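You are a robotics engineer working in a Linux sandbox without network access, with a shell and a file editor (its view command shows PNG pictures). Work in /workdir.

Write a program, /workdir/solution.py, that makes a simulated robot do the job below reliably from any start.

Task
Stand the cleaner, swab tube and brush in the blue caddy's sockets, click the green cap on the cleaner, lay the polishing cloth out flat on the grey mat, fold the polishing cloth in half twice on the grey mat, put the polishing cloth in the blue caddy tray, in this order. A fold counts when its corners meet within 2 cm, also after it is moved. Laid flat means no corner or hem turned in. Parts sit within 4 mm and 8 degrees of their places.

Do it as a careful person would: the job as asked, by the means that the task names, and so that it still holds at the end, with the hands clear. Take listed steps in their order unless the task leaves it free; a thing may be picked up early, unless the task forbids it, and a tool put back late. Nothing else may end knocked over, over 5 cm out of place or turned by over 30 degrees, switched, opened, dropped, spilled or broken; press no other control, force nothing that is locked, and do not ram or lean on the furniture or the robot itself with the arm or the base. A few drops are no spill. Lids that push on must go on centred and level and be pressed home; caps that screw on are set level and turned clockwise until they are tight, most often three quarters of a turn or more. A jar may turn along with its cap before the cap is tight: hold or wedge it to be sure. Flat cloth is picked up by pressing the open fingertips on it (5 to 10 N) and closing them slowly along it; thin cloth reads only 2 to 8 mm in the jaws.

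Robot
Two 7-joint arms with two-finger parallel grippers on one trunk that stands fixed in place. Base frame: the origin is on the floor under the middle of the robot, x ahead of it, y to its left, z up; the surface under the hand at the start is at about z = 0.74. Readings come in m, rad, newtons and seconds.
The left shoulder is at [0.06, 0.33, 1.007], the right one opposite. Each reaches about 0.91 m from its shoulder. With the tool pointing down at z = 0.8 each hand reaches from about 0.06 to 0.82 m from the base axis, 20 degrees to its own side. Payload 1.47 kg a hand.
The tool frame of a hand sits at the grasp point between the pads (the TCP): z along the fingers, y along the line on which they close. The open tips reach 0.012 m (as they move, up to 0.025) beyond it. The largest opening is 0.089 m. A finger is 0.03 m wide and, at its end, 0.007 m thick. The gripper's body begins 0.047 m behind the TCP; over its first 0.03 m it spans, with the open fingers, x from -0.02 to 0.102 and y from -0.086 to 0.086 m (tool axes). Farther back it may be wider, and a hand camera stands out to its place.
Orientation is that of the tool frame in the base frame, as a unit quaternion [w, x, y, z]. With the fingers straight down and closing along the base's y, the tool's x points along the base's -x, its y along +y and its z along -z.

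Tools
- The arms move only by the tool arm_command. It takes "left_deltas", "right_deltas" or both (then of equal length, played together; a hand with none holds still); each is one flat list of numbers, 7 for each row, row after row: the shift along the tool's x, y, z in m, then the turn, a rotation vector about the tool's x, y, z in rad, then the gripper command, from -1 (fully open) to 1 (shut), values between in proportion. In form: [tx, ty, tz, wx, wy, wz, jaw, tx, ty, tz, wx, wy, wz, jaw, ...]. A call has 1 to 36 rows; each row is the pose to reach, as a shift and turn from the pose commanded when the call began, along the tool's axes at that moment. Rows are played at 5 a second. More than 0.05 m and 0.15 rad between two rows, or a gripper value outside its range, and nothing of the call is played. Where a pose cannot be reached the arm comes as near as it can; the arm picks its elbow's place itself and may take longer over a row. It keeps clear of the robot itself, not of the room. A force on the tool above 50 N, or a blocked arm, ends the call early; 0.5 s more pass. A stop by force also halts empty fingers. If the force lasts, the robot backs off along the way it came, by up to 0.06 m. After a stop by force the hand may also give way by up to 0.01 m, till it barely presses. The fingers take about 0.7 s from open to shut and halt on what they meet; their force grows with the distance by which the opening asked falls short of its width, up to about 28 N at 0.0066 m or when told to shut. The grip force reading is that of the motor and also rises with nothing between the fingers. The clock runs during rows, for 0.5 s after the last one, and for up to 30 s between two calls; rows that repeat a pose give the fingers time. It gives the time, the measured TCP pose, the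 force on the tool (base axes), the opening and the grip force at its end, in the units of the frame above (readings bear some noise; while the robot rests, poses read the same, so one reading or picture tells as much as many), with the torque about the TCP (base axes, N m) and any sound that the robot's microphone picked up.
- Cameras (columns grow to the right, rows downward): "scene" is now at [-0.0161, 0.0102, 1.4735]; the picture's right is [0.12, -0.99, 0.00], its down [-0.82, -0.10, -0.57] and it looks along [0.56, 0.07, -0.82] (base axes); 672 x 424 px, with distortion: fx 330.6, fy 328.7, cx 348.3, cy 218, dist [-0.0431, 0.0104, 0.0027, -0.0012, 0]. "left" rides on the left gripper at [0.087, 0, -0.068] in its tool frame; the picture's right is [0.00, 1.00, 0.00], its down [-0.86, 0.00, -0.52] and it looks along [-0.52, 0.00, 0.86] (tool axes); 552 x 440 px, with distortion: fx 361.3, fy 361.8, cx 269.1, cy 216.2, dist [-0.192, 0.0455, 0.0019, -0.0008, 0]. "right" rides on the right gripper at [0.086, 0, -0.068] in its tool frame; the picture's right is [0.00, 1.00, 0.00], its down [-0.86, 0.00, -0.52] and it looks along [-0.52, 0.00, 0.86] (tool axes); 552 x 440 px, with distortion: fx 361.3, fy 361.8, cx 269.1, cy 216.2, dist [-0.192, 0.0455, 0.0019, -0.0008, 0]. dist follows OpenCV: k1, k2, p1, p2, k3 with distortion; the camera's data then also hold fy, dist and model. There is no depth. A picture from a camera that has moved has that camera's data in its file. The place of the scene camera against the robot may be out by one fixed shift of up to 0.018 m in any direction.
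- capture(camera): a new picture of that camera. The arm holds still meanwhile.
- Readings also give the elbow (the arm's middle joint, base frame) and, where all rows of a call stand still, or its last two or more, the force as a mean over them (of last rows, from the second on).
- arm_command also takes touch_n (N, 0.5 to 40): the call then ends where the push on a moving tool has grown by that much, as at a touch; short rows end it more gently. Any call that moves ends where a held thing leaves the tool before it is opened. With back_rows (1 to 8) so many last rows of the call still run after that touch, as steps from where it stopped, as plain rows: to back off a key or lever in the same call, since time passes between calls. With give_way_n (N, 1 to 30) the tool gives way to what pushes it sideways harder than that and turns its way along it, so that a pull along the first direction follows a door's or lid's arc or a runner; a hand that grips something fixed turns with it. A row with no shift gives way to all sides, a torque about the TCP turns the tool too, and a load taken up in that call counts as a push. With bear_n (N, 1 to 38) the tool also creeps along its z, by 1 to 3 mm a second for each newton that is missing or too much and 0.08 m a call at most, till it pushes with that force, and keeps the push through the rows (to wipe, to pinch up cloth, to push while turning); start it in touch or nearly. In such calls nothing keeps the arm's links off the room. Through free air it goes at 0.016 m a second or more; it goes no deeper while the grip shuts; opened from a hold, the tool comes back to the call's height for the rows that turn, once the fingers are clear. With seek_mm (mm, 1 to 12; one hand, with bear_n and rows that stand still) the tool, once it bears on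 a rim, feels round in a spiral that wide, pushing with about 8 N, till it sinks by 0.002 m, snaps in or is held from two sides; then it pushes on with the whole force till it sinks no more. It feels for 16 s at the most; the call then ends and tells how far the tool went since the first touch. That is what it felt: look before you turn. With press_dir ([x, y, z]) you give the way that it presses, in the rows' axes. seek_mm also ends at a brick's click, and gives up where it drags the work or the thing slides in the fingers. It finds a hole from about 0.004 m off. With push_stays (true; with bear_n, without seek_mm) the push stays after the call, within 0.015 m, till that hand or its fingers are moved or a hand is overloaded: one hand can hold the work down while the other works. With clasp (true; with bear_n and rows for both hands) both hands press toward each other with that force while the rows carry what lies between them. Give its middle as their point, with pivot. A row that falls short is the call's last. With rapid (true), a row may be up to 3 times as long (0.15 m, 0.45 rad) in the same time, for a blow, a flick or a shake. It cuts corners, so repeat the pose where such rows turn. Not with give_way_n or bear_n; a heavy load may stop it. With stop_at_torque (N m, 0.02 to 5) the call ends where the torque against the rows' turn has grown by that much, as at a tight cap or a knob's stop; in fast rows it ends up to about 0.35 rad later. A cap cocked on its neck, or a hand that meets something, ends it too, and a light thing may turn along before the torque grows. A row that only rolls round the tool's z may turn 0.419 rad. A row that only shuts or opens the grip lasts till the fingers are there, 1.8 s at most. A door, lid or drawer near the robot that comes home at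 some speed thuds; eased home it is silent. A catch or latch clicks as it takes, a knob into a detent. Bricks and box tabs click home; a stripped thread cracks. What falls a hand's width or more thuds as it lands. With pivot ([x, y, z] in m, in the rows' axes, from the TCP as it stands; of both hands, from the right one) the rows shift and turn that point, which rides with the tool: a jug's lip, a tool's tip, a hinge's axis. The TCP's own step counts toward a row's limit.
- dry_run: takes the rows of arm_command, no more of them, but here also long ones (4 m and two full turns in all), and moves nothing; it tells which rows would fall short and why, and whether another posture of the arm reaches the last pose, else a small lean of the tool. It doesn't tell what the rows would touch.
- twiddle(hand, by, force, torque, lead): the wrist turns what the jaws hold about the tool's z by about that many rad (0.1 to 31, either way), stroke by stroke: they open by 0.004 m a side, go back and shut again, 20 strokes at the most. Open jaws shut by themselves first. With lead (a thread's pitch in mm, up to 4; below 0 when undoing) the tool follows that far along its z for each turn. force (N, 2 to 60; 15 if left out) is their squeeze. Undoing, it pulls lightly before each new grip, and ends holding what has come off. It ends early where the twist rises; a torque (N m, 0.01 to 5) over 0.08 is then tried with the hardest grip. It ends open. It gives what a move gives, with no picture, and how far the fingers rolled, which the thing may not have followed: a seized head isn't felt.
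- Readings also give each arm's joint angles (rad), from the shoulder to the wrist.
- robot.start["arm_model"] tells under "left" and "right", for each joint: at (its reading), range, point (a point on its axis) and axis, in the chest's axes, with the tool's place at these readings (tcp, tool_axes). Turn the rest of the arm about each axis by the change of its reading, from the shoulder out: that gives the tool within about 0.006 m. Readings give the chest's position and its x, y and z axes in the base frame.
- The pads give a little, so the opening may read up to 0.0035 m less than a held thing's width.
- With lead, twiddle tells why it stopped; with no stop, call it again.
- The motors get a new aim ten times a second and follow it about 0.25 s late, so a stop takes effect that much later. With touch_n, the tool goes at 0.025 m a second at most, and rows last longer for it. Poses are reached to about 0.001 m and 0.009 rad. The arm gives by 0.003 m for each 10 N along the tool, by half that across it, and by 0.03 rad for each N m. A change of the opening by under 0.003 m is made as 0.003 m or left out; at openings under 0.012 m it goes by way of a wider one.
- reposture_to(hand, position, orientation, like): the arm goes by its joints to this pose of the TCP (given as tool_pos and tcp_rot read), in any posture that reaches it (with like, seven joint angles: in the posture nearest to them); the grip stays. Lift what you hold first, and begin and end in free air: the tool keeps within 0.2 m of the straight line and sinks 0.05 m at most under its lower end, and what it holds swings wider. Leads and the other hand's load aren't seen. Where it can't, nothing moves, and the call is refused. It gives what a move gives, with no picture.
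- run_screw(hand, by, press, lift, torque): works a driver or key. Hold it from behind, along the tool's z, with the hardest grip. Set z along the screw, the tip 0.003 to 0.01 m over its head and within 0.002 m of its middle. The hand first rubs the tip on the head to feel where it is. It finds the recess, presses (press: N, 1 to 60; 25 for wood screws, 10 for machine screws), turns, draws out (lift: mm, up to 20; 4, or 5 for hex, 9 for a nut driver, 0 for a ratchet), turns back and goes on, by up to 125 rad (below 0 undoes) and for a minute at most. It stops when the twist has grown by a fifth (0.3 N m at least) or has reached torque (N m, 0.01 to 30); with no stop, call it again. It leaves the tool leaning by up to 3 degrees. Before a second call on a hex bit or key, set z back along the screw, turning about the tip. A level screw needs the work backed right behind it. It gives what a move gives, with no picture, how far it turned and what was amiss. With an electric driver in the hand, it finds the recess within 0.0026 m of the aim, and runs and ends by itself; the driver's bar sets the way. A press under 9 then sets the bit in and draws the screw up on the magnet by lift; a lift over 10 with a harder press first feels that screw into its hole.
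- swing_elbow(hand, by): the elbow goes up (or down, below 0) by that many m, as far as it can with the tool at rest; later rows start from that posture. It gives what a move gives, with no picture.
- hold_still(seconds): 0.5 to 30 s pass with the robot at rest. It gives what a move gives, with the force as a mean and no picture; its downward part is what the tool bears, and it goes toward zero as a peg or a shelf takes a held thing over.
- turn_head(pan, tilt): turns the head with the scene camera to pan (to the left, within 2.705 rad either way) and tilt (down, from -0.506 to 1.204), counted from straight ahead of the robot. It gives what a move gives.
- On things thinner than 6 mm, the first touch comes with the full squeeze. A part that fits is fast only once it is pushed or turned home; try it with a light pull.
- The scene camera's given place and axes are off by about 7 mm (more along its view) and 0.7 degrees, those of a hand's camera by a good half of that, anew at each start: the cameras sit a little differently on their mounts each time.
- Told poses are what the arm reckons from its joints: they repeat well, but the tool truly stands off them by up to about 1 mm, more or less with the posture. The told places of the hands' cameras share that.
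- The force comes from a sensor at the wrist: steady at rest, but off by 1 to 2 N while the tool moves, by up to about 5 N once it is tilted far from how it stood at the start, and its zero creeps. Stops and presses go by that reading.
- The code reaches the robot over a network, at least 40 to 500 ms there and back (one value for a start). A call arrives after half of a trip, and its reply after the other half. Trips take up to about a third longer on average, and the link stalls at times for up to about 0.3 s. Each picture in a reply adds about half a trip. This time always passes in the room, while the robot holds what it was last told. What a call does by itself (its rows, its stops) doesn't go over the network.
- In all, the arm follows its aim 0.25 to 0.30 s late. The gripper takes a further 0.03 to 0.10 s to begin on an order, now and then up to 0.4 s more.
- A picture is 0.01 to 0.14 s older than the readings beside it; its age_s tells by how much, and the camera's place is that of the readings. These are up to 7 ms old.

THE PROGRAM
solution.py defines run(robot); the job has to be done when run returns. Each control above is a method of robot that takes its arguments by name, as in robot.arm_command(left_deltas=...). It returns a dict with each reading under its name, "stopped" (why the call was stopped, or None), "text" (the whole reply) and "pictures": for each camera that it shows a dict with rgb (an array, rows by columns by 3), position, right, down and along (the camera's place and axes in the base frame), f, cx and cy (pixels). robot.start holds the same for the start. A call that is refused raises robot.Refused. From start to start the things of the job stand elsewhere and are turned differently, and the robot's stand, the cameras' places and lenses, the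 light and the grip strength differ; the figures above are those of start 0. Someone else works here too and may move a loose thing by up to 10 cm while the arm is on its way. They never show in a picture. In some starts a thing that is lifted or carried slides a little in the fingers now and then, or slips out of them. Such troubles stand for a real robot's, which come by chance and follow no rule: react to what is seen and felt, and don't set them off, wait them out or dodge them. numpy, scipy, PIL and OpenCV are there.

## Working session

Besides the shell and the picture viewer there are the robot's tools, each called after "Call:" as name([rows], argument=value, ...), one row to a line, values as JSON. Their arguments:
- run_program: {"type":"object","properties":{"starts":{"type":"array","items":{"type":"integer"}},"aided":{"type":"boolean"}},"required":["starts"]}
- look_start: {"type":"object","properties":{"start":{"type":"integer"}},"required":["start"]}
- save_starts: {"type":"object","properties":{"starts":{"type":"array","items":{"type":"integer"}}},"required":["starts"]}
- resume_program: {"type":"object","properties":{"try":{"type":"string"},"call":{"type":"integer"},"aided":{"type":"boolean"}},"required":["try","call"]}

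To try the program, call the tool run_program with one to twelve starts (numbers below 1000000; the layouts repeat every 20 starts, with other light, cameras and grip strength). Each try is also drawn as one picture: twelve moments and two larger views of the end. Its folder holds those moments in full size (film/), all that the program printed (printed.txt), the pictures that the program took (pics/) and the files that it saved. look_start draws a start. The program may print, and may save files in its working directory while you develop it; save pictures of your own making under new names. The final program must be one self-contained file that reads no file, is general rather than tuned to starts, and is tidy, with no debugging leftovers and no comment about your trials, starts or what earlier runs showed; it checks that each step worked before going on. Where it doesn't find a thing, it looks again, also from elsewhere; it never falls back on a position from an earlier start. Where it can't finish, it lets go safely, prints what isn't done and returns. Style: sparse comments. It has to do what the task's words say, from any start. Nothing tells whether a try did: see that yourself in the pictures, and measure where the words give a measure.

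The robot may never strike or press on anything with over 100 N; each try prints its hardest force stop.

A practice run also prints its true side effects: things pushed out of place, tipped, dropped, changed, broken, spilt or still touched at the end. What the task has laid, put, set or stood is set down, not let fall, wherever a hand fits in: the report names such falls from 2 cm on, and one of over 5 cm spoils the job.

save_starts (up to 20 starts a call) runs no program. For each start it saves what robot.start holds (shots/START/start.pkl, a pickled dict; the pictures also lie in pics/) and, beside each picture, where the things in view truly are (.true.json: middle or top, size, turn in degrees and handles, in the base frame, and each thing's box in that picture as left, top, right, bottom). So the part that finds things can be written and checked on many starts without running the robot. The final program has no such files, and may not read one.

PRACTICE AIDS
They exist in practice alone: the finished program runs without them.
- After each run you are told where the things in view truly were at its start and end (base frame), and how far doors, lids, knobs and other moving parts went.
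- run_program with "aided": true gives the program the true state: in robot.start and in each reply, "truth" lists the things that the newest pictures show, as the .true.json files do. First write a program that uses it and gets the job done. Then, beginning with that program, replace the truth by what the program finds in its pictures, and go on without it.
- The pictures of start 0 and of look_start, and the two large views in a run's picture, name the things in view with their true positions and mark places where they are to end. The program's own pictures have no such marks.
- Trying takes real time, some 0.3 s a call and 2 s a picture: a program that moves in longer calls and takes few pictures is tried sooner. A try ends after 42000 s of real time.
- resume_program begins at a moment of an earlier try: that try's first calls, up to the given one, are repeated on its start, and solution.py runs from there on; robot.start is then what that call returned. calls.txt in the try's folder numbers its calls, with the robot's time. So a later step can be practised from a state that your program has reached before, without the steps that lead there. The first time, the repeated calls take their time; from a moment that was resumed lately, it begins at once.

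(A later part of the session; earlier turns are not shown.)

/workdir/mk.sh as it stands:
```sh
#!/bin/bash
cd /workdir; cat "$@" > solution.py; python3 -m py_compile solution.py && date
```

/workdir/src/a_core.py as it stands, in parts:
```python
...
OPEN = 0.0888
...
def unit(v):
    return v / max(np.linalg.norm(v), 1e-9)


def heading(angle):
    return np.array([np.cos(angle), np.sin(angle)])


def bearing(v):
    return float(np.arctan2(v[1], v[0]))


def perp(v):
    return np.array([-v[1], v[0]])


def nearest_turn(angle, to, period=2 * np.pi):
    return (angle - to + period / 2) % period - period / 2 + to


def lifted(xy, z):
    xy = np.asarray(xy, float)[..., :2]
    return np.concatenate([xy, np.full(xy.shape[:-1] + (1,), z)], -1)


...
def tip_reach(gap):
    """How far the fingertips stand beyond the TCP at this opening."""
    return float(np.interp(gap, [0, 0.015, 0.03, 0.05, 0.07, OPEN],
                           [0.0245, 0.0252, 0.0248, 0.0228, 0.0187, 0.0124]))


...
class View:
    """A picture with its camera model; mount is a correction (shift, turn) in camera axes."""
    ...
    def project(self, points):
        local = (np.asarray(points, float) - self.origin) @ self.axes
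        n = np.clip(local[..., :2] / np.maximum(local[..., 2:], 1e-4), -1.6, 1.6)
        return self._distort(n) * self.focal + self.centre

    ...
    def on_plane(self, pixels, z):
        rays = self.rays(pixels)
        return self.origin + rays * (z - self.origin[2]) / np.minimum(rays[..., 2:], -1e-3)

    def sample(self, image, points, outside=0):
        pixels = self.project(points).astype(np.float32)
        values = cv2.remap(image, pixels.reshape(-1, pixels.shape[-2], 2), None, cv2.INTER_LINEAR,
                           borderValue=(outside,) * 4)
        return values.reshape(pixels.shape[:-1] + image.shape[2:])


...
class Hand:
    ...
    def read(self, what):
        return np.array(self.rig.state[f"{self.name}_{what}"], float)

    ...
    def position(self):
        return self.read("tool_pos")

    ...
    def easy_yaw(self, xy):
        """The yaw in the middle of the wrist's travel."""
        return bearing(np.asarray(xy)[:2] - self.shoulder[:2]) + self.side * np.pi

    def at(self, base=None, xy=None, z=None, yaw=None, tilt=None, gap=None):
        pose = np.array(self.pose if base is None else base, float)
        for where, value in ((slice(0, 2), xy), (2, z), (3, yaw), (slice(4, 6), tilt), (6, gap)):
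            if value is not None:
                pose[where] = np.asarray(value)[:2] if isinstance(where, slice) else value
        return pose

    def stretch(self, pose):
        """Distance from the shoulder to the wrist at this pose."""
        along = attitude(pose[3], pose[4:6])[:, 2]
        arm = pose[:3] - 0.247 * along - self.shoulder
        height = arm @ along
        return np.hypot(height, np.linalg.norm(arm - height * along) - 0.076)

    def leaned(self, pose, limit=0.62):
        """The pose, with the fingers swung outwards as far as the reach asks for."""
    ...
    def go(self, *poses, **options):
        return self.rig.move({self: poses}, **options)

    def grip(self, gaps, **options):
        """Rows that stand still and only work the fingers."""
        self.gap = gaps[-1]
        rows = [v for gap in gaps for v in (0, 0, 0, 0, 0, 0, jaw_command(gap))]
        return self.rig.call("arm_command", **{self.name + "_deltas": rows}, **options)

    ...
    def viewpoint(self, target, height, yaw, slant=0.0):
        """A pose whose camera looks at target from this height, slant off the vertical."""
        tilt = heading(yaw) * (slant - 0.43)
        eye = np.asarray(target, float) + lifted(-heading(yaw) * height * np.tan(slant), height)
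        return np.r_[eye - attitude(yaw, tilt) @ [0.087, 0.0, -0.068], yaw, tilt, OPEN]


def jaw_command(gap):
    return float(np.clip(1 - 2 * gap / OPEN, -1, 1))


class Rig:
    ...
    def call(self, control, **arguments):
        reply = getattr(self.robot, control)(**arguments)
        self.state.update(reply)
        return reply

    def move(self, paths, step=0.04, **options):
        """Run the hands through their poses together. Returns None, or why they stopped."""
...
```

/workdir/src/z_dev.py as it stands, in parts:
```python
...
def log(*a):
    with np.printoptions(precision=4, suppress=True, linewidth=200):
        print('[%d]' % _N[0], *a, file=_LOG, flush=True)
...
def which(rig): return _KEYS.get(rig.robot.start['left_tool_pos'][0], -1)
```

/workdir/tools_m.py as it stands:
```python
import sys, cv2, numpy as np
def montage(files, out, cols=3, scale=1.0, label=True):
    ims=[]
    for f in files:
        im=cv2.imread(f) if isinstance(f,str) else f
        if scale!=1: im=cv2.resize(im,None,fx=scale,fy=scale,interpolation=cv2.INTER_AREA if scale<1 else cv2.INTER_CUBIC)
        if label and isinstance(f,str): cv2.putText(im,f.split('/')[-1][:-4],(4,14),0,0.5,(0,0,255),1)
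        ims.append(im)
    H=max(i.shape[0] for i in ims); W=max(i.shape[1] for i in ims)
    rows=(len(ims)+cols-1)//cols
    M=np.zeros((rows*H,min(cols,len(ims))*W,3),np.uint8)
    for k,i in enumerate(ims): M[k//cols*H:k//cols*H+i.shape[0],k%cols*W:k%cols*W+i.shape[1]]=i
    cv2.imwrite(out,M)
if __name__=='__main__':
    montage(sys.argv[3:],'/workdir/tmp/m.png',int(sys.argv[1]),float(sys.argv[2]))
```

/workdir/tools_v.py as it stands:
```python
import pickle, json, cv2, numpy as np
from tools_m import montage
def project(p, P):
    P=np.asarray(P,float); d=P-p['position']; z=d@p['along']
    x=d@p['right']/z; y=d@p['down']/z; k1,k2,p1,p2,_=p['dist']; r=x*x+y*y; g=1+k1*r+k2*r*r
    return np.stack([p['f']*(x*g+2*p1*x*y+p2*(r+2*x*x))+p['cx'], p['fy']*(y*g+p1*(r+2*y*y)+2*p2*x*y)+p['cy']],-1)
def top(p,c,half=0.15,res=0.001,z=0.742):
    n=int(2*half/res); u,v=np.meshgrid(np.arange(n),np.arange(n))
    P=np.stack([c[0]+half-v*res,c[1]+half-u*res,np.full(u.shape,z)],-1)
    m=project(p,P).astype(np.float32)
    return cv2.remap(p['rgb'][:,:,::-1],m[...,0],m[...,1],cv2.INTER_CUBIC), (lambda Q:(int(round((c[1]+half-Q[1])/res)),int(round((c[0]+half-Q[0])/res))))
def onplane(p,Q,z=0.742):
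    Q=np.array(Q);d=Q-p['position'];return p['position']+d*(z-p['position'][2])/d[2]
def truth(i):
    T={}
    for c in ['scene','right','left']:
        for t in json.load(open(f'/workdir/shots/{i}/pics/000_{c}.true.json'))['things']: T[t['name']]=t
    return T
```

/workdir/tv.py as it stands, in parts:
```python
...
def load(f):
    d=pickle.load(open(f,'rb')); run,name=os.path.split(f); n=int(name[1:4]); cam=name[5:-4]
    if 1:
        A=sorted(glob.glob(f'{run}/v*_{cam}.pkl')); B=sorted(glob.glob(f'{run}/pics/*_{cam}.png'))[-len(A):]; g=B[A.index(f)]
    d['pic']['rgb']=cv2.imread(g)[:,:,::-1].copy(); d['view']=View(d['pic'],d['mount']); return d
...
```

View /workdir/tmp/m.png

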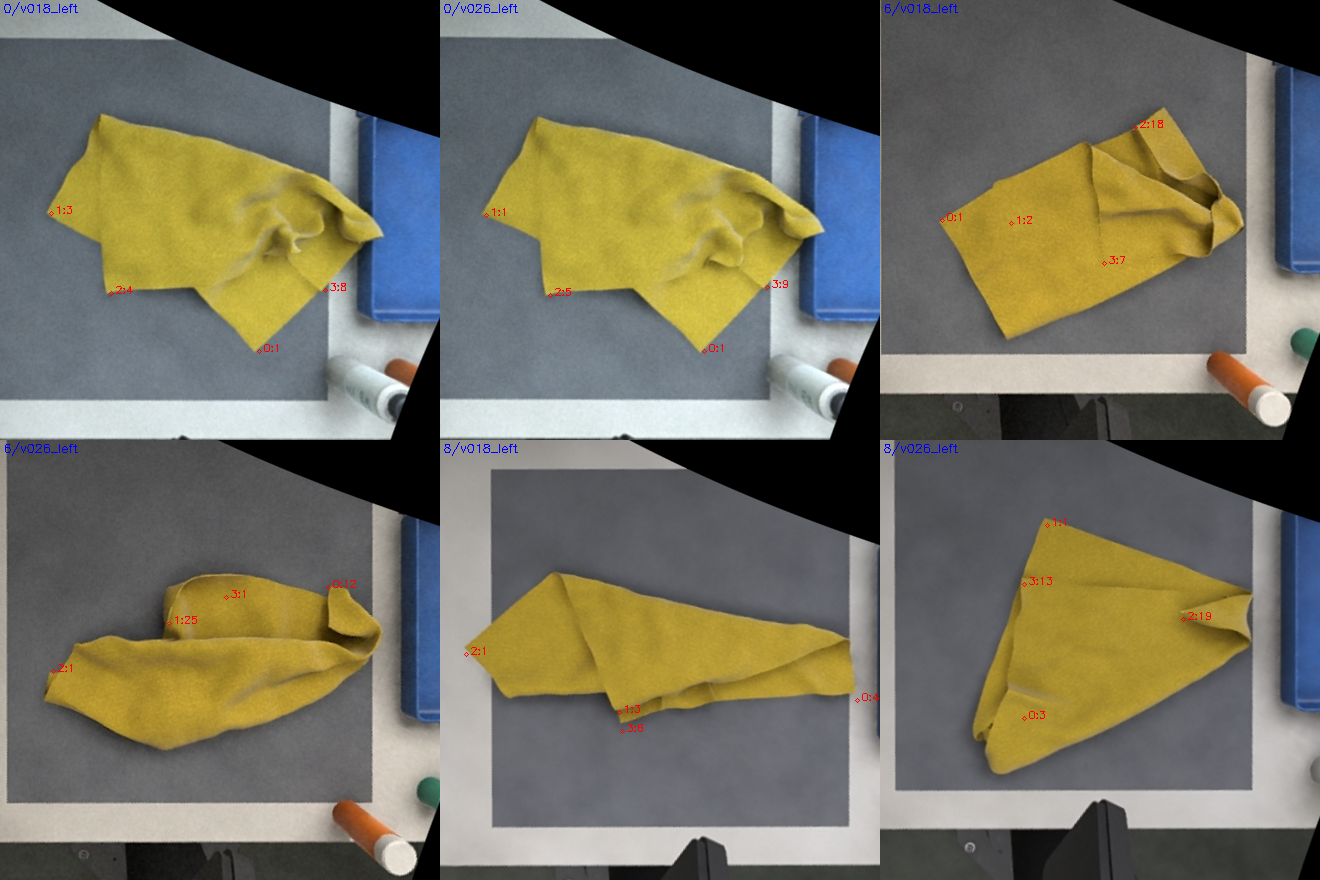

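```bash
cd /workdir; cat > src/b_mat.py <<'EOF'


# ---------------------------------------------------------------- the mat

MAT_SIDE = 0.36


class Mat:
    """The grey mat; its frame (ahead, left, up from its middle) is the frame of the work."""

    def __init__(self, x, y, z, angle):
        self.centre, self.z, self.angle = np.array([x, y]), z, angle
        self.ahead = heading(angle)
        self.left = perp(self.ahead)

    def point(self, ahead=0.0, left=0.0, up=0.0):
        return lifted(self.centre + ahead * self.ahead + left * self.left, self.z + up)

    def local(self, xy):
        return (np.asarray(xy)[..., :2] - self.centre) @ np.array([self.ahead, self.left]).T


def plan_grid(centre, half, cell, z):
    """Points of a level square, x along the rows and y along the columns."""
    steps = np.arange(-half, half + cell / 2, cell)
    return lifted(np.stack(np.meshgrid(steps, steps, indexing="ij"), -1) + np.asarray(centre)[:2], z)


def chroma(rgb):
    rgb = np.asarray(rgb, np.float32)
    return np.ptp(rgb, axis=-1) / (rgb.max(-1) + 8)


def rough_mat(view, z):
    """The square that is plain grey inside and lighter all round, or None."""
    cell, best = 0.005, (0.0, None)
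    grid = plan_grid((0.55, 0.0), 0.6, cell, z)
    plan = view.sample(view.rgb, grid).astype(np.float32)
    light = np.log(plan.mean(-1) + 5)
    plain = ((chroma(plan) < 0.3) & (plan.mean(-1) > 35)).astype(np.float32)
    along = np.linspace(-0.16, 0.16, 17)
    for angle in np.radians(np.arange(-20, 21, 4)):
        score = np.zeros_like(light)
        for normal in (heading(angle + k * np.pi / 2) for k in range(4)):
            def shifted(image, out, side):
                return np.roll(image, tuple(-np.rint((out * normal + side * perp(normal)) / cell).astype(int)), (0, 1))
            for side in along:
                inner, outer = MAT_SIDE / 2 - 0.008, MAT_SIDE / 2 + 0.008
                step = np.clip(shifted(light, outer, side) - shifted(light, inner, side), -0.3, 0.3) / 0.3
                score += step * shifted(plain, outer, side) * shifted(plain, inner, side) / (4 * len(along))
        where = np.unravel_index(np.argmax(score), score.shape)
        if score[where] > best[0]:
            best = (score[where], Mat(*grid[where], angle))
    return best[1] if best[0] > 0.4 else None


def mat_edge_pixels(view, mat, search):
    """Pixels on the mat's four edges, and the edge that each belongs to."""
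    pixels, edges = [], []
    across = np.arange(-search - 0.004, search + 0.004, 0.0005)
    for k in range(4):
        normal = heading(mat.angle + k * np.pi / 2)
        feet = mat.centre + MAT_SIDE / 2 * normal + np.linspace(-0.168, 0.168, 43)[:, None] * perp(normal)
        strips = view.sample(view.rgb.astype(np.float32), lifted(feet[:, None] + across[:, None] * normal, mat.z))
        slopes = ndimage.gaussian_filter1d(strips.mean(-1), 2.0, order=1)
        for foot, strip, slope in zip(feet, strips, slopes):
            i = 8 + int(np.argmax(slope[8:-8]))
            inner, outer = strip[i - 8], strip[i + 8]
            if inner.mean() > 35 and 1.2 < outer.mean() / inner.mean() < 2.6 and chroma([inner, outer]).max() < 0.3:
                weight = np.maximum(slope[i - 6:i + 7] - 0.3 * slope[i], 0)
                offset = weight @ across[i - 6:i + 7] / weight.sum()
                pixels.append(view.project(lifted(foot + offset * normal, mat.z)))
                edges.append(k)
    return np.reshape(pixels, (-1, 2)), np.array(edges, int)


def calibrate(pictures, mat):
    """Fit the mat and each camera's mount to the mat's edges. pictures: one list for each camera."""
    def mount(x, n):
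        return x[5 + 6 * n:11 + 6 * n]

    def misfit(x, found):
        errors = []
        for n, picture, (pixels, edges) in found:
            normals = heading(x[3] + edges * np.pi / 2).T
            points = View(picture, mount(x, n)).on_plane(pixels, x[2])[:, :2]
            errors.append((np.sum((points - x[:2]) * normals, 1) - MAT_SIDE / 2 - x[4]) / 0.0004)
        spread = np.r_[0.001, np.tile([0.004] * 3 + [0.008] * 3, len(pictures))]
        return np.concatenate(errors + [x[4:] / spread])

    x = np.r_[mat.centre, mat.z, mat.angle, np.zeros(1 + 6 * len(pictures))]
    for search in (0.035, 0.012, 0.004):
        found = [(n, p, mat_edge_pixels(View(p, mount(x, n)), Mat(*x[:4]), search))
                 for n, shots in enumerate(pictures) for p in shots]
        fit = least_squares(misfit, x, args=(found,), loss="cauchy", f_scale=search * 250, x_scale=0.001)
        x = fit.x
    good = np.abs(fit.fun) < 2.5
    if good.sum() < 50 * len(found) or good.mean() < 0.7:
        return None, []
    return Mat(*x[:4]), [mount(x, n) for n in range(len(pictures))]
EOF
python3 - <<'EOF'
import sys,os,time,pickle; os.chdir('/workdir')
exec(open('src/a_core.py').read()+open('src/b_mat.py').read())
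from tools_v import truth
for i in range(20):
    s=pickle.load(open(f'shots/{i}/start.pkl','rb')); t=time.time()
    m=rough_mat(View(s['pictures']['scene']),0.74)
    print(i, None if m is None else (np.round(m.centre-truth(i)['grey mat']['top'][:2],3), round(m.angle,2)), '%.1f'%(time.time()-t), end='; ')
EOF
```

```text
0 (array([0.005, 0.   ]), np.float64(0.0)) 0.1; 1 (array([ 0.025, -0.025]), np.float64(0.0)) 0.1; 2 (array([0.01 , 0.025]), np.float64(0.0)) 0.1; 3 (array([0.   , 0.005]), np.float64(0.0)) 0.1; 4 (array([-0.005,  0.01 ]), np.float64(0.0)) 0.1; 5 (array([0.01, 0.  ]), np.float64(0.0)) 0.1; 6 (array([0.015, 0.01 ]), np.float64(0.0)) 0.1; 7 (array([0.  , 0.01]), np.float64(0.0)) 0.1; 8 (array([0.025, 0.005]), np.float64(0.0)) 0.1; 9 (array([ 0.03, -0.02]), np.float64(0.0)) 0.1; 10 (array([0.01, 0.01]), np.float64(0.0)) 0.1; 11 (array([-0.01, -0.01]), np.float64(0.0)) 0.1; 12 (array([ 0.02 , -0.005]), np.float64(0.0)) 0.1; 13 (array([ 0.01, -0.02]), np.float64(0.0)) 0.1; 14 (array([0.01, 0.01]), np.float64(0.0)) 0.1; 15 (array([-0.005, -0.005]), np.float64(0.0)) 0.1; 16 (array([ 0.005, -0.015]), np.float64(0.0)) 0.1; 17 (array([-0.005,  0.005]), np.float64(0.0)) 0.1; 18 (array([0.015, 0.005]), np.float64(0.0)) 0.1; 19 (array([ 0.025, -0.005]), np.float64(0.0)) 0.1; 
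```

```bash
cd /workdir; python3 - <<'EOF'
import sys,os,time,pickle
exec(open('src/a_core.py').read()+open('src/b_mat.py').read())
from tools_m import montage
ims=[]
for f in ('snap_01_sock','snap_02_sock2'):
    p,_,_=pickle.load(open(f'runs/002_start0/{f}.pkl','rb')); v=View(p)
    g=plan_grid((0.655,-0.265),0.11,0.00025,0.772)[280:600]
    im=v.sample(v.rgb,g)[:,:,::-1].copy(); im=cv2.convertScaleAbs(im,alpha=1.5)
    for k in range(0,881,40): cv2.line(im,(k,0),(k,8),(0,0,255)); cv2.putText(im,'%d'%round((g[0,k,1]+0.265)*1000),(k,20),0,0.3,(0,0,255))
    for k in range(0,320,40): cv2.line(im,(0,k),(8,k),(0,0,255)); cv2.putText(im,'%d'%round((g[k,0,0])*1000),(10,k),0,0.3,(0,0,255))
    ims.append(im)
montage(ims,'tmp/m.png',1)
EOF
```

```text
(no output)
```

View /workdir/tmp/m.png

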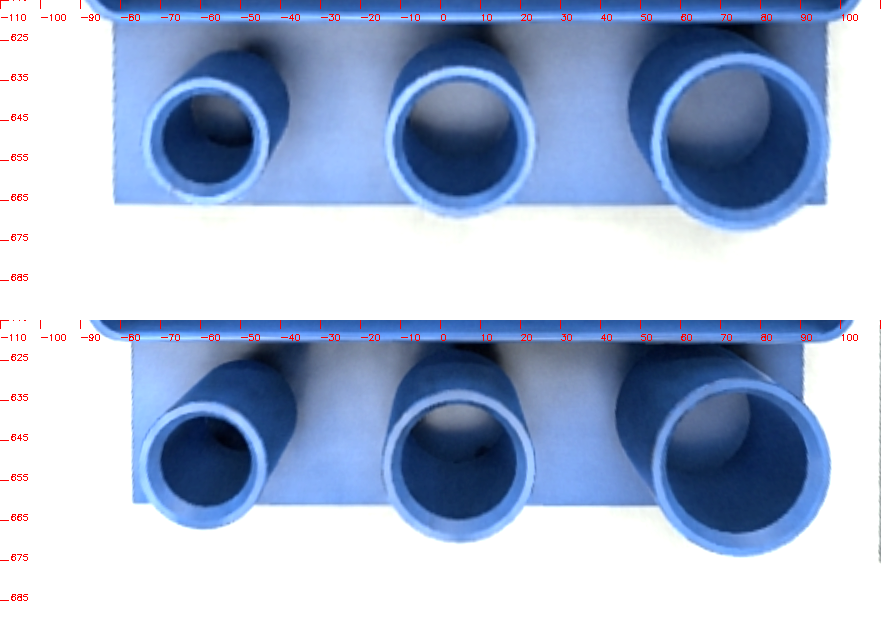

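```bash
cd /workdir; cat > src/c_cloth_see.py <<'EOF'


# ---------------------------------------------------------------- seeing the cloth

def yellowness(rgb):
    """About 1 on the cloth, 0 elsewhere, and in proportion across its outline."""
    rgb = cv2.GaussianBlur(rgb.astype(np.float32), (0, 0), 0.6)
    red, green, blue = np.moveaxis(rgb, -1, 0)
    excess = np.minimum(red, green) - blue
    sure = (excess > 0.25 * rgb.max(-1) + 4) & (green > 0.68 * red) & (green < 1.2 * red)
    weight = cv2.erode(sure.astype(np.float32), np.ones((3, 3)))
    level = cv2.blur(excess * weight, (9, 9)) / (cv2.blur(weight, (9, 9)) + 1e-6)
    edge = np.clip(excess / np.maximum(level, 20), 0, 1) * (level > 0)
    return np.maximum(edge, weight)


class Corner:
    """A bend of the outline: its tip, the two edges leaving it, and how straight and long they run."""

    def __init__(self, ring, index):
        arms = [ring[(index + way * np.arange(1, 330)) % len(ring)] for way in (1, -1)]
        middles = [arm[6:36].mean(0) for arm in arms]
        self.edges = [np.linalg.svd(arm[6:36] - m, full_matrices=False)[2][0] for arm, m in zip(arms, middles)]
        self.edges = [e * np.sign(e @ (m - ring[index])) for e, m in zip(self.edges, middles)]
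        self.angle = np.degrees(np.arccos(np.clip(self.edges[0] @ self.edges[1], -1, 1)))
        self.inward = unit(self.edges[0] + self.edges[1])
        run = np.linalg.lstsq(np.array([self.edges[0], -self.edges[1]]).T, middles[1] - middles[0], rcond=None)[0]
        self.tip = middles[0] + run[0] * self.edges[0]
        self.blunt = np.linalg.norm(self.tip - ring[index])
        self.index = index
        self.lengths = []
        for arm, middle, edge in zip(arms, middles, self.edges):
            off = np.abs((arm - middle) @ perp(edge)) > 0.0015 + 0.06 * np.linalg.norm(arm - middle, axis=1)
            off[:6], off[-1] = False, True
            self.lengths.append(np.argmax(off) * 0.001)


class Outline:
    """The cloth's outline on the table top, counter-clockwise in steps of 1 mm."""

    CELL = 0.001

    def __init__(self, view, centre, z):
        self.view, self.z = view, z
        self.grid = plan_grid(centre, 0.4, self.CELL, z)
        plan = view.sample(yellowness(view.rgb), self.grid)
        mask = cv2.morphologyEx((plan > 0.5).astype(np.uint8), cv2.MORPH_OPEN, np.ones((3, 3)))
        contours = cv2.findContours(mask, cv2.RETR_EXTERNAL, cv2.CHAIN_APPROX_NONE)[0]
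        contour = max(contours, key=cv2.contourArea, default=np.zeros((1, 1, 2), np.int32))
        self.mask = cv2.drawContours(np.zeros_like(mask), [contour], -1, 1, -1)
        self.area = self.mask.sum() * self.CELL ** 2
        self.corners = []
        if self.area < 0.004:
            return
        self.centre = self.grid[self.mask > 0].mean(0)[:2]
        ring = ndimage.gaussian_filter1d(self.grid[contour[:, 0, 1], contour[:, 0, 0], :2], 1.5, 0, mode="wrap")
        if cv2.contourArea(ring.astype(np.float32), True) < 0:
            ring = ring[::-1]
        run = np.r_[0, np.cumsum(np.linalg.norm(np.diff(ring, axis=0), axis=1))]
        self.ring = ring = np.stack([np.interp(np.arange(0, run[-1], 0.001), run, c) for c in ring.T], -1)
        before, after = ring - np.roll(ring, 16, 0), np.roll(ring, -16, 0) - ring
        turn = np.arctan2(np.sum(perp(before.T).T * after, 1), np.sum(before * after, 1))
        peaks = (turn == ndimage.maximum_filter1d(turn, 31, mode="wrap")) & (turn > 0.6)
        self.corners = [Corner(ring, i) for i in np.flatnonzero(peaks)]
EOF
cat > src/c_caddy.py <<'EOF'


# ---------------------------------------------------------------- seeing the caddy

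RIM_HEIGHT, FLOOR_HEIGHT = 0.032, 0.004


def blueness(rgb):
    red, green, blue = np.moveaxis(np.asarray(rgb, np.float32), -1, 0)
    return (blue - red) / (blue + 8)


def fit_ring(view, guess, z, radius, search=0.012):
    """Centre of a socket's bright rim of this outer radius near guess, or None."""
    cell = 0.0005
    grid = plan_grid(guess, search + radius + 0.002, cell, z)
    plan = view.sample(view.rgb.astype(np.float32), grid)
    light = np.log(plan.mean(-1) + 5)
    distance = np.linalg.norm(plan_grid((0, 0), radius + 0.001, cell, 0), axis=-1)
    rim, bore = np.abs(distance - radius + 0.0016) < 0.001, np.abs(distance - radius + 0.0062) < 0.001
    score = cv2.filter2D(light, -1, rim / rim.sum() - bore / bore.sum())
    score *= cv2.filter2D((blueness(plan) > 0.2).astype(np.float32), -1, rim / rim.sum()) ** 4
    score[np.linalg.norm(grid[..., :2] - guess[:2], axis=-1) > search] = 0
    centre = grid[np.unravel_index(np.argmax(score), score.shape)][:2]
    spokes = heading(np.linspace(0, 2 * np.pi, 72, endpoint=False)).T
    radii = np.arange(radius - 0.008, radius - 0.001, 0.0001)
    profile = view.sample(view.rgb.mean(-1).astype(np.float32), lifted(centre + spokes[:, None] * radii[:, None], z))
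    slope = ndimage.gaussian_filter1d(profile, 4, order=1)
    points = centre + spokes * radii[slope.argmax(1), None]
    fit = least_squares(lambda c: np.linalg.norm(points - c[:2], axis=1) - c[2], np.r_[centre, radius - 0.004],
                        loss="cauchy", f_scale=0.0003)
    if score.max() < 0.15 or np.mean(np.abs(fit.fun) < 0.0007) < 0.55:
        return None
    return fit.x[:2]
EOF
cat > exp/lib2.py <<'EOF'

class Job(Rig):
    def park(self, hand):
        hand.go(hand.at(z=max(hand.position[2], 0.95)), self.parked(hand))
    def parked(self, hand):
        return hand.at(xy=(0.38, self.mat.centre[1] + hand.side * 0.36), z=1.02, yaw=hand.side * 2.7, tilt=(0, 0), gap=OPEN)
    def survey(self):
        self.mat = rough_mat(View(self.state['pictures']['scene']), 0.74)
        self.move({h: [self.parked(h)] for h in self.hands})
        shots = []
        for h in self.hands:
            shots.append([])
            for turn, height, slant in ((0, 0.42, 0.1), (-1.3, 0.40, 0.35), (0.0, 0.30, 0.45), (1.3, 0.34, 0.0)):
                m = self.mat.point()
                h.go(h.leaned(h.viewpoint(m, height, h.easy_yaw(m) + turn * h.side, slant)))
                v = h.look(); shots[-1].append(v.picture)
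                if len(shots[0]) == 1: self.mat = rough_mat(v, 0.74)
            self.park(h)
        self.mat, mounts = calibrate(shots, self.mat)
        self.left.mount, self.right.mount = mounts
        log('MAT', self.mat.centre, self.mat.z, self.mat.angle, *mounts)
    def items(self):
        h, z0 = self.right, self.mat.z
        tray = np.array(TRUTH['blue caddy tray']['top'])[:2]
        m = self.mat.point(-0.16, -0.25)
        h.go(h.leaned(h.viewpoint(m, 0.42, -2.6, 0.0))); h.look()
        socks = {}
        for name, dy, rad, grip_z, wid, syaw in (('screen cleaner', 0.07, 0.0222, 0.062, 0.034, -np.pi), ('swab tube', 0, 0.0188, 0.060, 0.028, -1.5 * np.pi), ('dust brush', -0.064, 0.0158, 0.060, 0.023, -1.5 * np.pi), ('cleaner cap', 0.07, 0, 0.031, 0.029, -np.pi)):
            s = tray + [0.128, dy]
            lean = 0.0
            while h.stretch(np.r_[s, z0 + (0.16 if name == 'cleaner cap' else 0.12), syaw, -lean * heading(syaw), 0]) > 0.635 and lean < 0.4: lean += 0.05
            p = np.array(TRUTH[name]['centre'])[:2]
            others = [np.array(TRUTH[n]['centre'])[:2] - p for n in ('screen cleaner', 'swab tube', 'dust brush', 'cleaner cap') if n != name and n in TRUTH]
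            def clear(yaw): return min([np.hypot(max(abs(o @ heading(yaw)) - 0.015, 0), max(abs(o @ perp(heading(yaw))) - 0.05, 0)) for o in others] + [0.05]) - 0.002 * abs(yaw - syaw)
            yaw = max(h.easy_yaw(p) + np.linspace(-1.9, 1.9, 39), key=clear)
            h.go(h.at(z=max(h.position[2], z0 + 0.17)), h.viewpoint(lifted(p, z0 + 0.05), 0.2, yaw + (1.4 if yaw < -3 else -1.4), 0.3)); h.look()
            top = h.at(xy=p, z=z0 + 0.15, yaw=yaw, tilt=-lean * heading(yaw), gap=wid + 0.025)
            h.go(top); h.look()
            p = np.array(TRUTH[name]['centre'])[:2]; top[:2] = p
            h.go(top, h.at(top, z=z0 + grip_z + 0.03)); h.go(h.at(top, z=z0 + grip_z), touch_n=4); h.look()
            h.grip([wid + 0.01, wid + 0.003, wid - 0.004, 0, 0]); log('GRIP', name, h.width, lean)
            hz = h.position[2] - z0
            h.go(h.at(z=z0 + hz + 0.12)); h.look()
            over = h.at(xy=s, z=z0 + hz + (0.125 if name == 'cleaner cap' else 0.05), yaw=syaw, tilt=-lean * heading(syaw))
            look = h.at(over, xy=s + 0.04 * heading(syaw))
            h.go(h.at(look, xy=s - [0.1, 0], z=z0 + hz + 0.125), look)
            v = h.look()
            if rad:
                socks[dy] = fit_ring(v, s, z0 + RIM_HEIGHT, rad); log('SOCKET', name, socks[dy] - tray)
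            over[:2] = socks[dy]
            h.go(over); h.go(h.at(over, z=z0 + hz + (0.109 if name == 'cleaner cap' else 0.038))); h.look()
            h.go(h.at(over, z=z0 + hz + (0.06 if name == 'cleaner cap' else -0.002)), step=0.004, touch_n=4)
            log('SEAT', name, h.position[2] - z0 - hz)
            if name == 'cleaner cap':
                h.look()
                r = h.grip([0] * 12, bear_n=30); log('PRESS', h.position[2] - z0 - hz, repr(r['text'][-300:]), [k for k in r])
                h.go(h.at(z=h.position[2] + 0.002)); h.look()
            h.grip([wid + 0.012] * 3); h.go(h.at(z=z0 + 0.16)); h.look()
            log('END', name, TRUTH[name], np.array(TRUTH[name]['centre'])[:2] - tray)
        self.park(h)

    # cloth
    def see(self, h, target=None):
        m = self.mat.point(0, 0.05) if target is None else lifted(target, self.mat.z)
        h.go(h.at(z=max(h.position[2], 0.88)), h.leaned(h.viewpoint(m, 0.44, h.easy_yaw(m), 0.0)))
        o = Outline(h.look(), m, self.mat.z + 0.001)
        C = np.array(TRUTH['polishing cloth']['own_corners'])
        o.true = {}
        for c in o.corners:
            d = np.linalg.norm(C[:, :2] - c.tip, axis=1); k = int(np.argmin(d))
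            if d[k] < 0.012 and C[k, 2] < 0.75 and min(c.lengths) > 0.03 and 65 < c.angle < 110 and np.sort(d)[1] > 0.04: o.true[k] = c
        log('SEE area %.4f' % o.area, list(o.true))
        return o
    def pinch(self, spots, gap=0.036):
        """spots: hand -> (xy, yaw)"""
        z = self.mat.z + tip_reach(gap)
        tops = {h: h.at(xy=xy, z=z + 0.09, yaw=yaw, tilt=(0, 0), gap=gap) for h, (xy, yaw) in spots.items()}
        self.move({h: [t, h.at(t, z=z + 0.012)] for h, t in tops.items()})
        for h, t in tops.items():
            h.go(h.at(t, z=z - 0.004), step=0.004, touch_n=3)
            if self.mode == 0: h.grip([gap] * 2 + list(np.linspace(gap, 0, 6)) + [0, 0], bear_n=7)
            else:
                self.call('arm_command', **{h.name + '_deltas': [v for g in [gap] * 2 + list(np.linspace(gap, 0, 6)) + [0, 0] for v in (0, 0, 0.0016, 0, 0, 0, jaw_command(g))]}); h.gap = 0
        self.move({h: [h.at(z=z + 0.03)] for h in tops}, step=0.015)
        log('PINCH', [h.width for h in tops])
        return all(h.width > 0.0008 for h in tops)
    def corner_spot(self, h, c, inset=0.032):
        xy = c.tip + inset * c.inward
        return xy, nearest_turn(bearing(c.inward), h.easy_yaw(xy), np.pi)
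    def kite(self, h, length=0.40, keep=False):
        a, b = self.mat.point(0.02, -0.12 * h.side), self.mat.point(0.02, 0.29 * h.side)
        p = h.pose; z = self.mat.z
        h.go(h.at(p, z=p[2] + 0.12), h.leaned(h.at(p, xy=(a + b) / 2, z=z + length + 0.04)), h.leaned(h.at(p, xy=a, z=z + length + 0.04)), step=0.04)
        h.go(h.leaned(h.at(p, xy=a, z=z + length)), h.leaned(h.at(p, xy=a + 0.55 * (b - a), z=z + 0.55 * length)), h.at(p, xy=b, z=z + 0.045), step=0.03)
        log('KITE', h.width)
        if not keep: self.release([h])
    def release(self, hands, gap=0.04):
        self.move({h: [h.at(gap=gap), h.at(gap=gap), h.at(gap=gap, z=h.position[2] + 0.03), h.at(gap=gap, z=0.88)] for h in hands})
    def lay(self, inwards, keep=None, hang=0.30):
        """inwards: hand -> angle of the cloth's bisector relative to the hand's yaw"""
        L, R = self.hands; m = self.mat
        span = min(np.linalg.norm(L.position - R.position), 0.2)
        def both(ahead, up, span):
            return {h: h.leaned(h.at(xy=m.point(ahead, h.side * span / 2), z=m.z + up, tilt=(0, 0), yaw=yaws[h])) for h in self.hands}
        yaws = {h: nearest_turn(-h.side * np.pi / 4 - inwards[h], h.easy_yaw(m.point(-0.05, h.side * 0.12)) + 0.3 * h.side) for h in self.hands}
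        up = both(-0.02, hang + 0.05, 0.21)
        self.move({h: [h.at(z=m.z + 0.18), up[h]] for h in self.hands})
        wide = both(-0.02, hang + 0.05, 0.40)
        self.move({h: [wide[h]] for h in self.hands}, step=0.01, touch_n=3)
        span = np.linalg.norm(L.position - R.position); log('SPAN', span, L.width, R.width)
        self.call('capture', camera='scene')
        span -= 0.006
        path = [both(0.2, hang + 0.04, span), both(0.2, hang + 0.01, span), both(0.02, 0.55 * hang, span), both(-0.11, 0.05, span), both(-0.135, 0.03, span)]
        self.move({h: [p[h] for p in path] for h in self.hands}, step=0.03)
        log('LAID', L.width, R.width)
        self.release([h for h in self.hands if h is not keep])
        return span
    def spread(self):
        L, R = self.hands
        o = self.see(L, self.mat.point(0, 0.2))
        for attempt in range(6):
            C = o.true
            if len(C) == 4 and TRUTH['polishing cloth']['lies_open'] > 0.95: log('FLAT', attempt); return True
            pairs = [(C[a], C[(a + 1) % 4]) for a in C if (a + 1) % 4 in C and np.linalg.norm(C[a].tip - C[(a + 1) % 4].tip) > 0.14]
            if pairs:
                a, b = sorted(max(pairs, key=lambda p: abs(p[0].tip[1] - p[1].tip[1]) - 0.2 * (p[0].tip[0] + p[1].tip[0])), key=lambda c: -c.tip[1])
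                log('PAIR', a.tip, b.tip)
                spots = {L: self.corner_spot(L, a), R: self.corner_spot(R, b)}
                if self.pinch(spots): self.lay({L: bearing(a.inward) - spots[L][1], R: bearing(b.inward) - spots[R][1]})
                else: self.release(self.hands)
                self.park(R)
            elif C:
                k = max(C, key=lambda k: min(C[k].lengths)); a = C[k]; spot = self.corner_spot(L, a); log('SINGLE', k)
                if self.pinch({L: spot}):
                    self.kite(L, keep=True)
                    o = self.see(R, self.mat.point(0, 0.05))
                    adj = [o.true[j % 4] for j in (k - 1, k + 1) if j % 4 in o.true]
                    if not adj and (k + 2) % 4 in o.true:
                        c = o.true[(k + 2) % 4]; i = int(np.argmax(c.lengths)); e = c.edges[i]; n = c.edges[1 - i]; n = unit(n - (n @ e) * e)
                        xy = c.tip + np.clip(c.lengths[i] - 0.03, 0.04, 0.08) * e + 0.015 * n; log('HEM', c.lengths)
                        s2 = (xy, nearest_turn(bearing(n), R.easy_yaw(xy), np.pi))
                        if self.pinch({R: s2}):
                            self.lay({L: bearing(a.inward) - spot[1], R: np.pi / 4 - nearest_turn(s2[1], 0, np.pi) * 0 + np.pi * 0.75}, keep=L, hang=0.25)
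                            o = self.see(R, self.mat.point(0, 0.0))
                            adj = [o.true[j % 4] for j in (k - 1, k + 1) if j % 4 in o.true]
                    if adj:
                        b = adj[0]; s2 = self.corner_spot(R, b)
                        if self.pinch({R: s2}): self.lay({L: bearing(a.inward) - spot[1], R: bearing(b.inward) - s2[1]})
                self.release(self.hands); self.park(R)
            else:
                far = o.ring[np.argmax(np.linalg.norm(o.ring - o.centre, axis=1))]; d = unit(o.centre - far); xy = far + 0.03 * d; log('ANY')
                if self.pinch({L: (xy, nearest_turn(bearing(d), L.easy_yaw(xy), np.pi))}): self.kite(L, 0.36)
                else: self.release([L])
            o = self.see(L, self.mat.point(0, 0.05))
            if _tm.time() - _T0 > 1200: break
EOF
cat > exp/e5.py <<'EOF'
def run(robot):
    j = Job(robot); j.mode = which(j) % 2
    j.survey()
    try: j.items()
    except Exception as e:
        import traceback; log(traceback.format_exc()); j.park(j.right)
    j.spread()
EOF
./mk.sh src/a_core.py src/b_mat.py src/c_caddy.py src/c_cloth_see.py src/z_dev.py exp/lib2.py exp/e5.py
python3 - <<'EOF'
import os,pickle,glob; os.chdir('/workdir')
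exec(''.join(open('src/'+f).read() for f in ('a_core.py','b_mat.py','c_caddy.py','c_cloth_see.py')))
import tv
for f in ('snap_01_sock','snap_02_sock2'):
    p,_,_=pickle.load(open(f'runs/002_start0/{f}.pkl','rb')); v=View(p)
    print([fit_ring(v,np.array([0.653,-0.265+dy]),0.772,r) for dy,r in ((0.07,0.0222),(0,0.0188),(-0.064,0.0158))])
d=tv.load('runs/005_start0/v018_left.pkl'); o=Outline(View(d['pic']),(0.52,0.04),0.741); print(o.area)
for c in o.corners: print(np.round(c.tip,3),round(c.angle),round(c.blunt,4),c.lengths)
EOF
```

```text
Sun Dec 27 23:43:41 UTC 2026
[array([ 0.6491741 , -0.19120928]), array([ 0.64873157, -0.26021083]), array([ 0.64895003, -0.32412047])]
[array([ 0.65011258, -0.19107541]), array([ 0.6496098 , -0.26061845]), array([ 0.65008338, -0.32363337])]
0.043144999999999996
[ 0.511 -0.185] 92 0.0054 [np.float64(0.043000000000000003), np.float64(0.182)]
[0.628 0.096] 90 0.0039 [np.float64(0.055), np.float64(0.049)]
[0.527 0.148] 89 0.0029 [np.float64(0.067), np.float64(0.123)]
[0.449 0.089] 91 0.0018 [np.float64(0.091), np.float64(0.052000000000000005)]
[ 0.389 -0.061] 88 0.0018 [np.float64(0.181), np.float64(0.064)]
```

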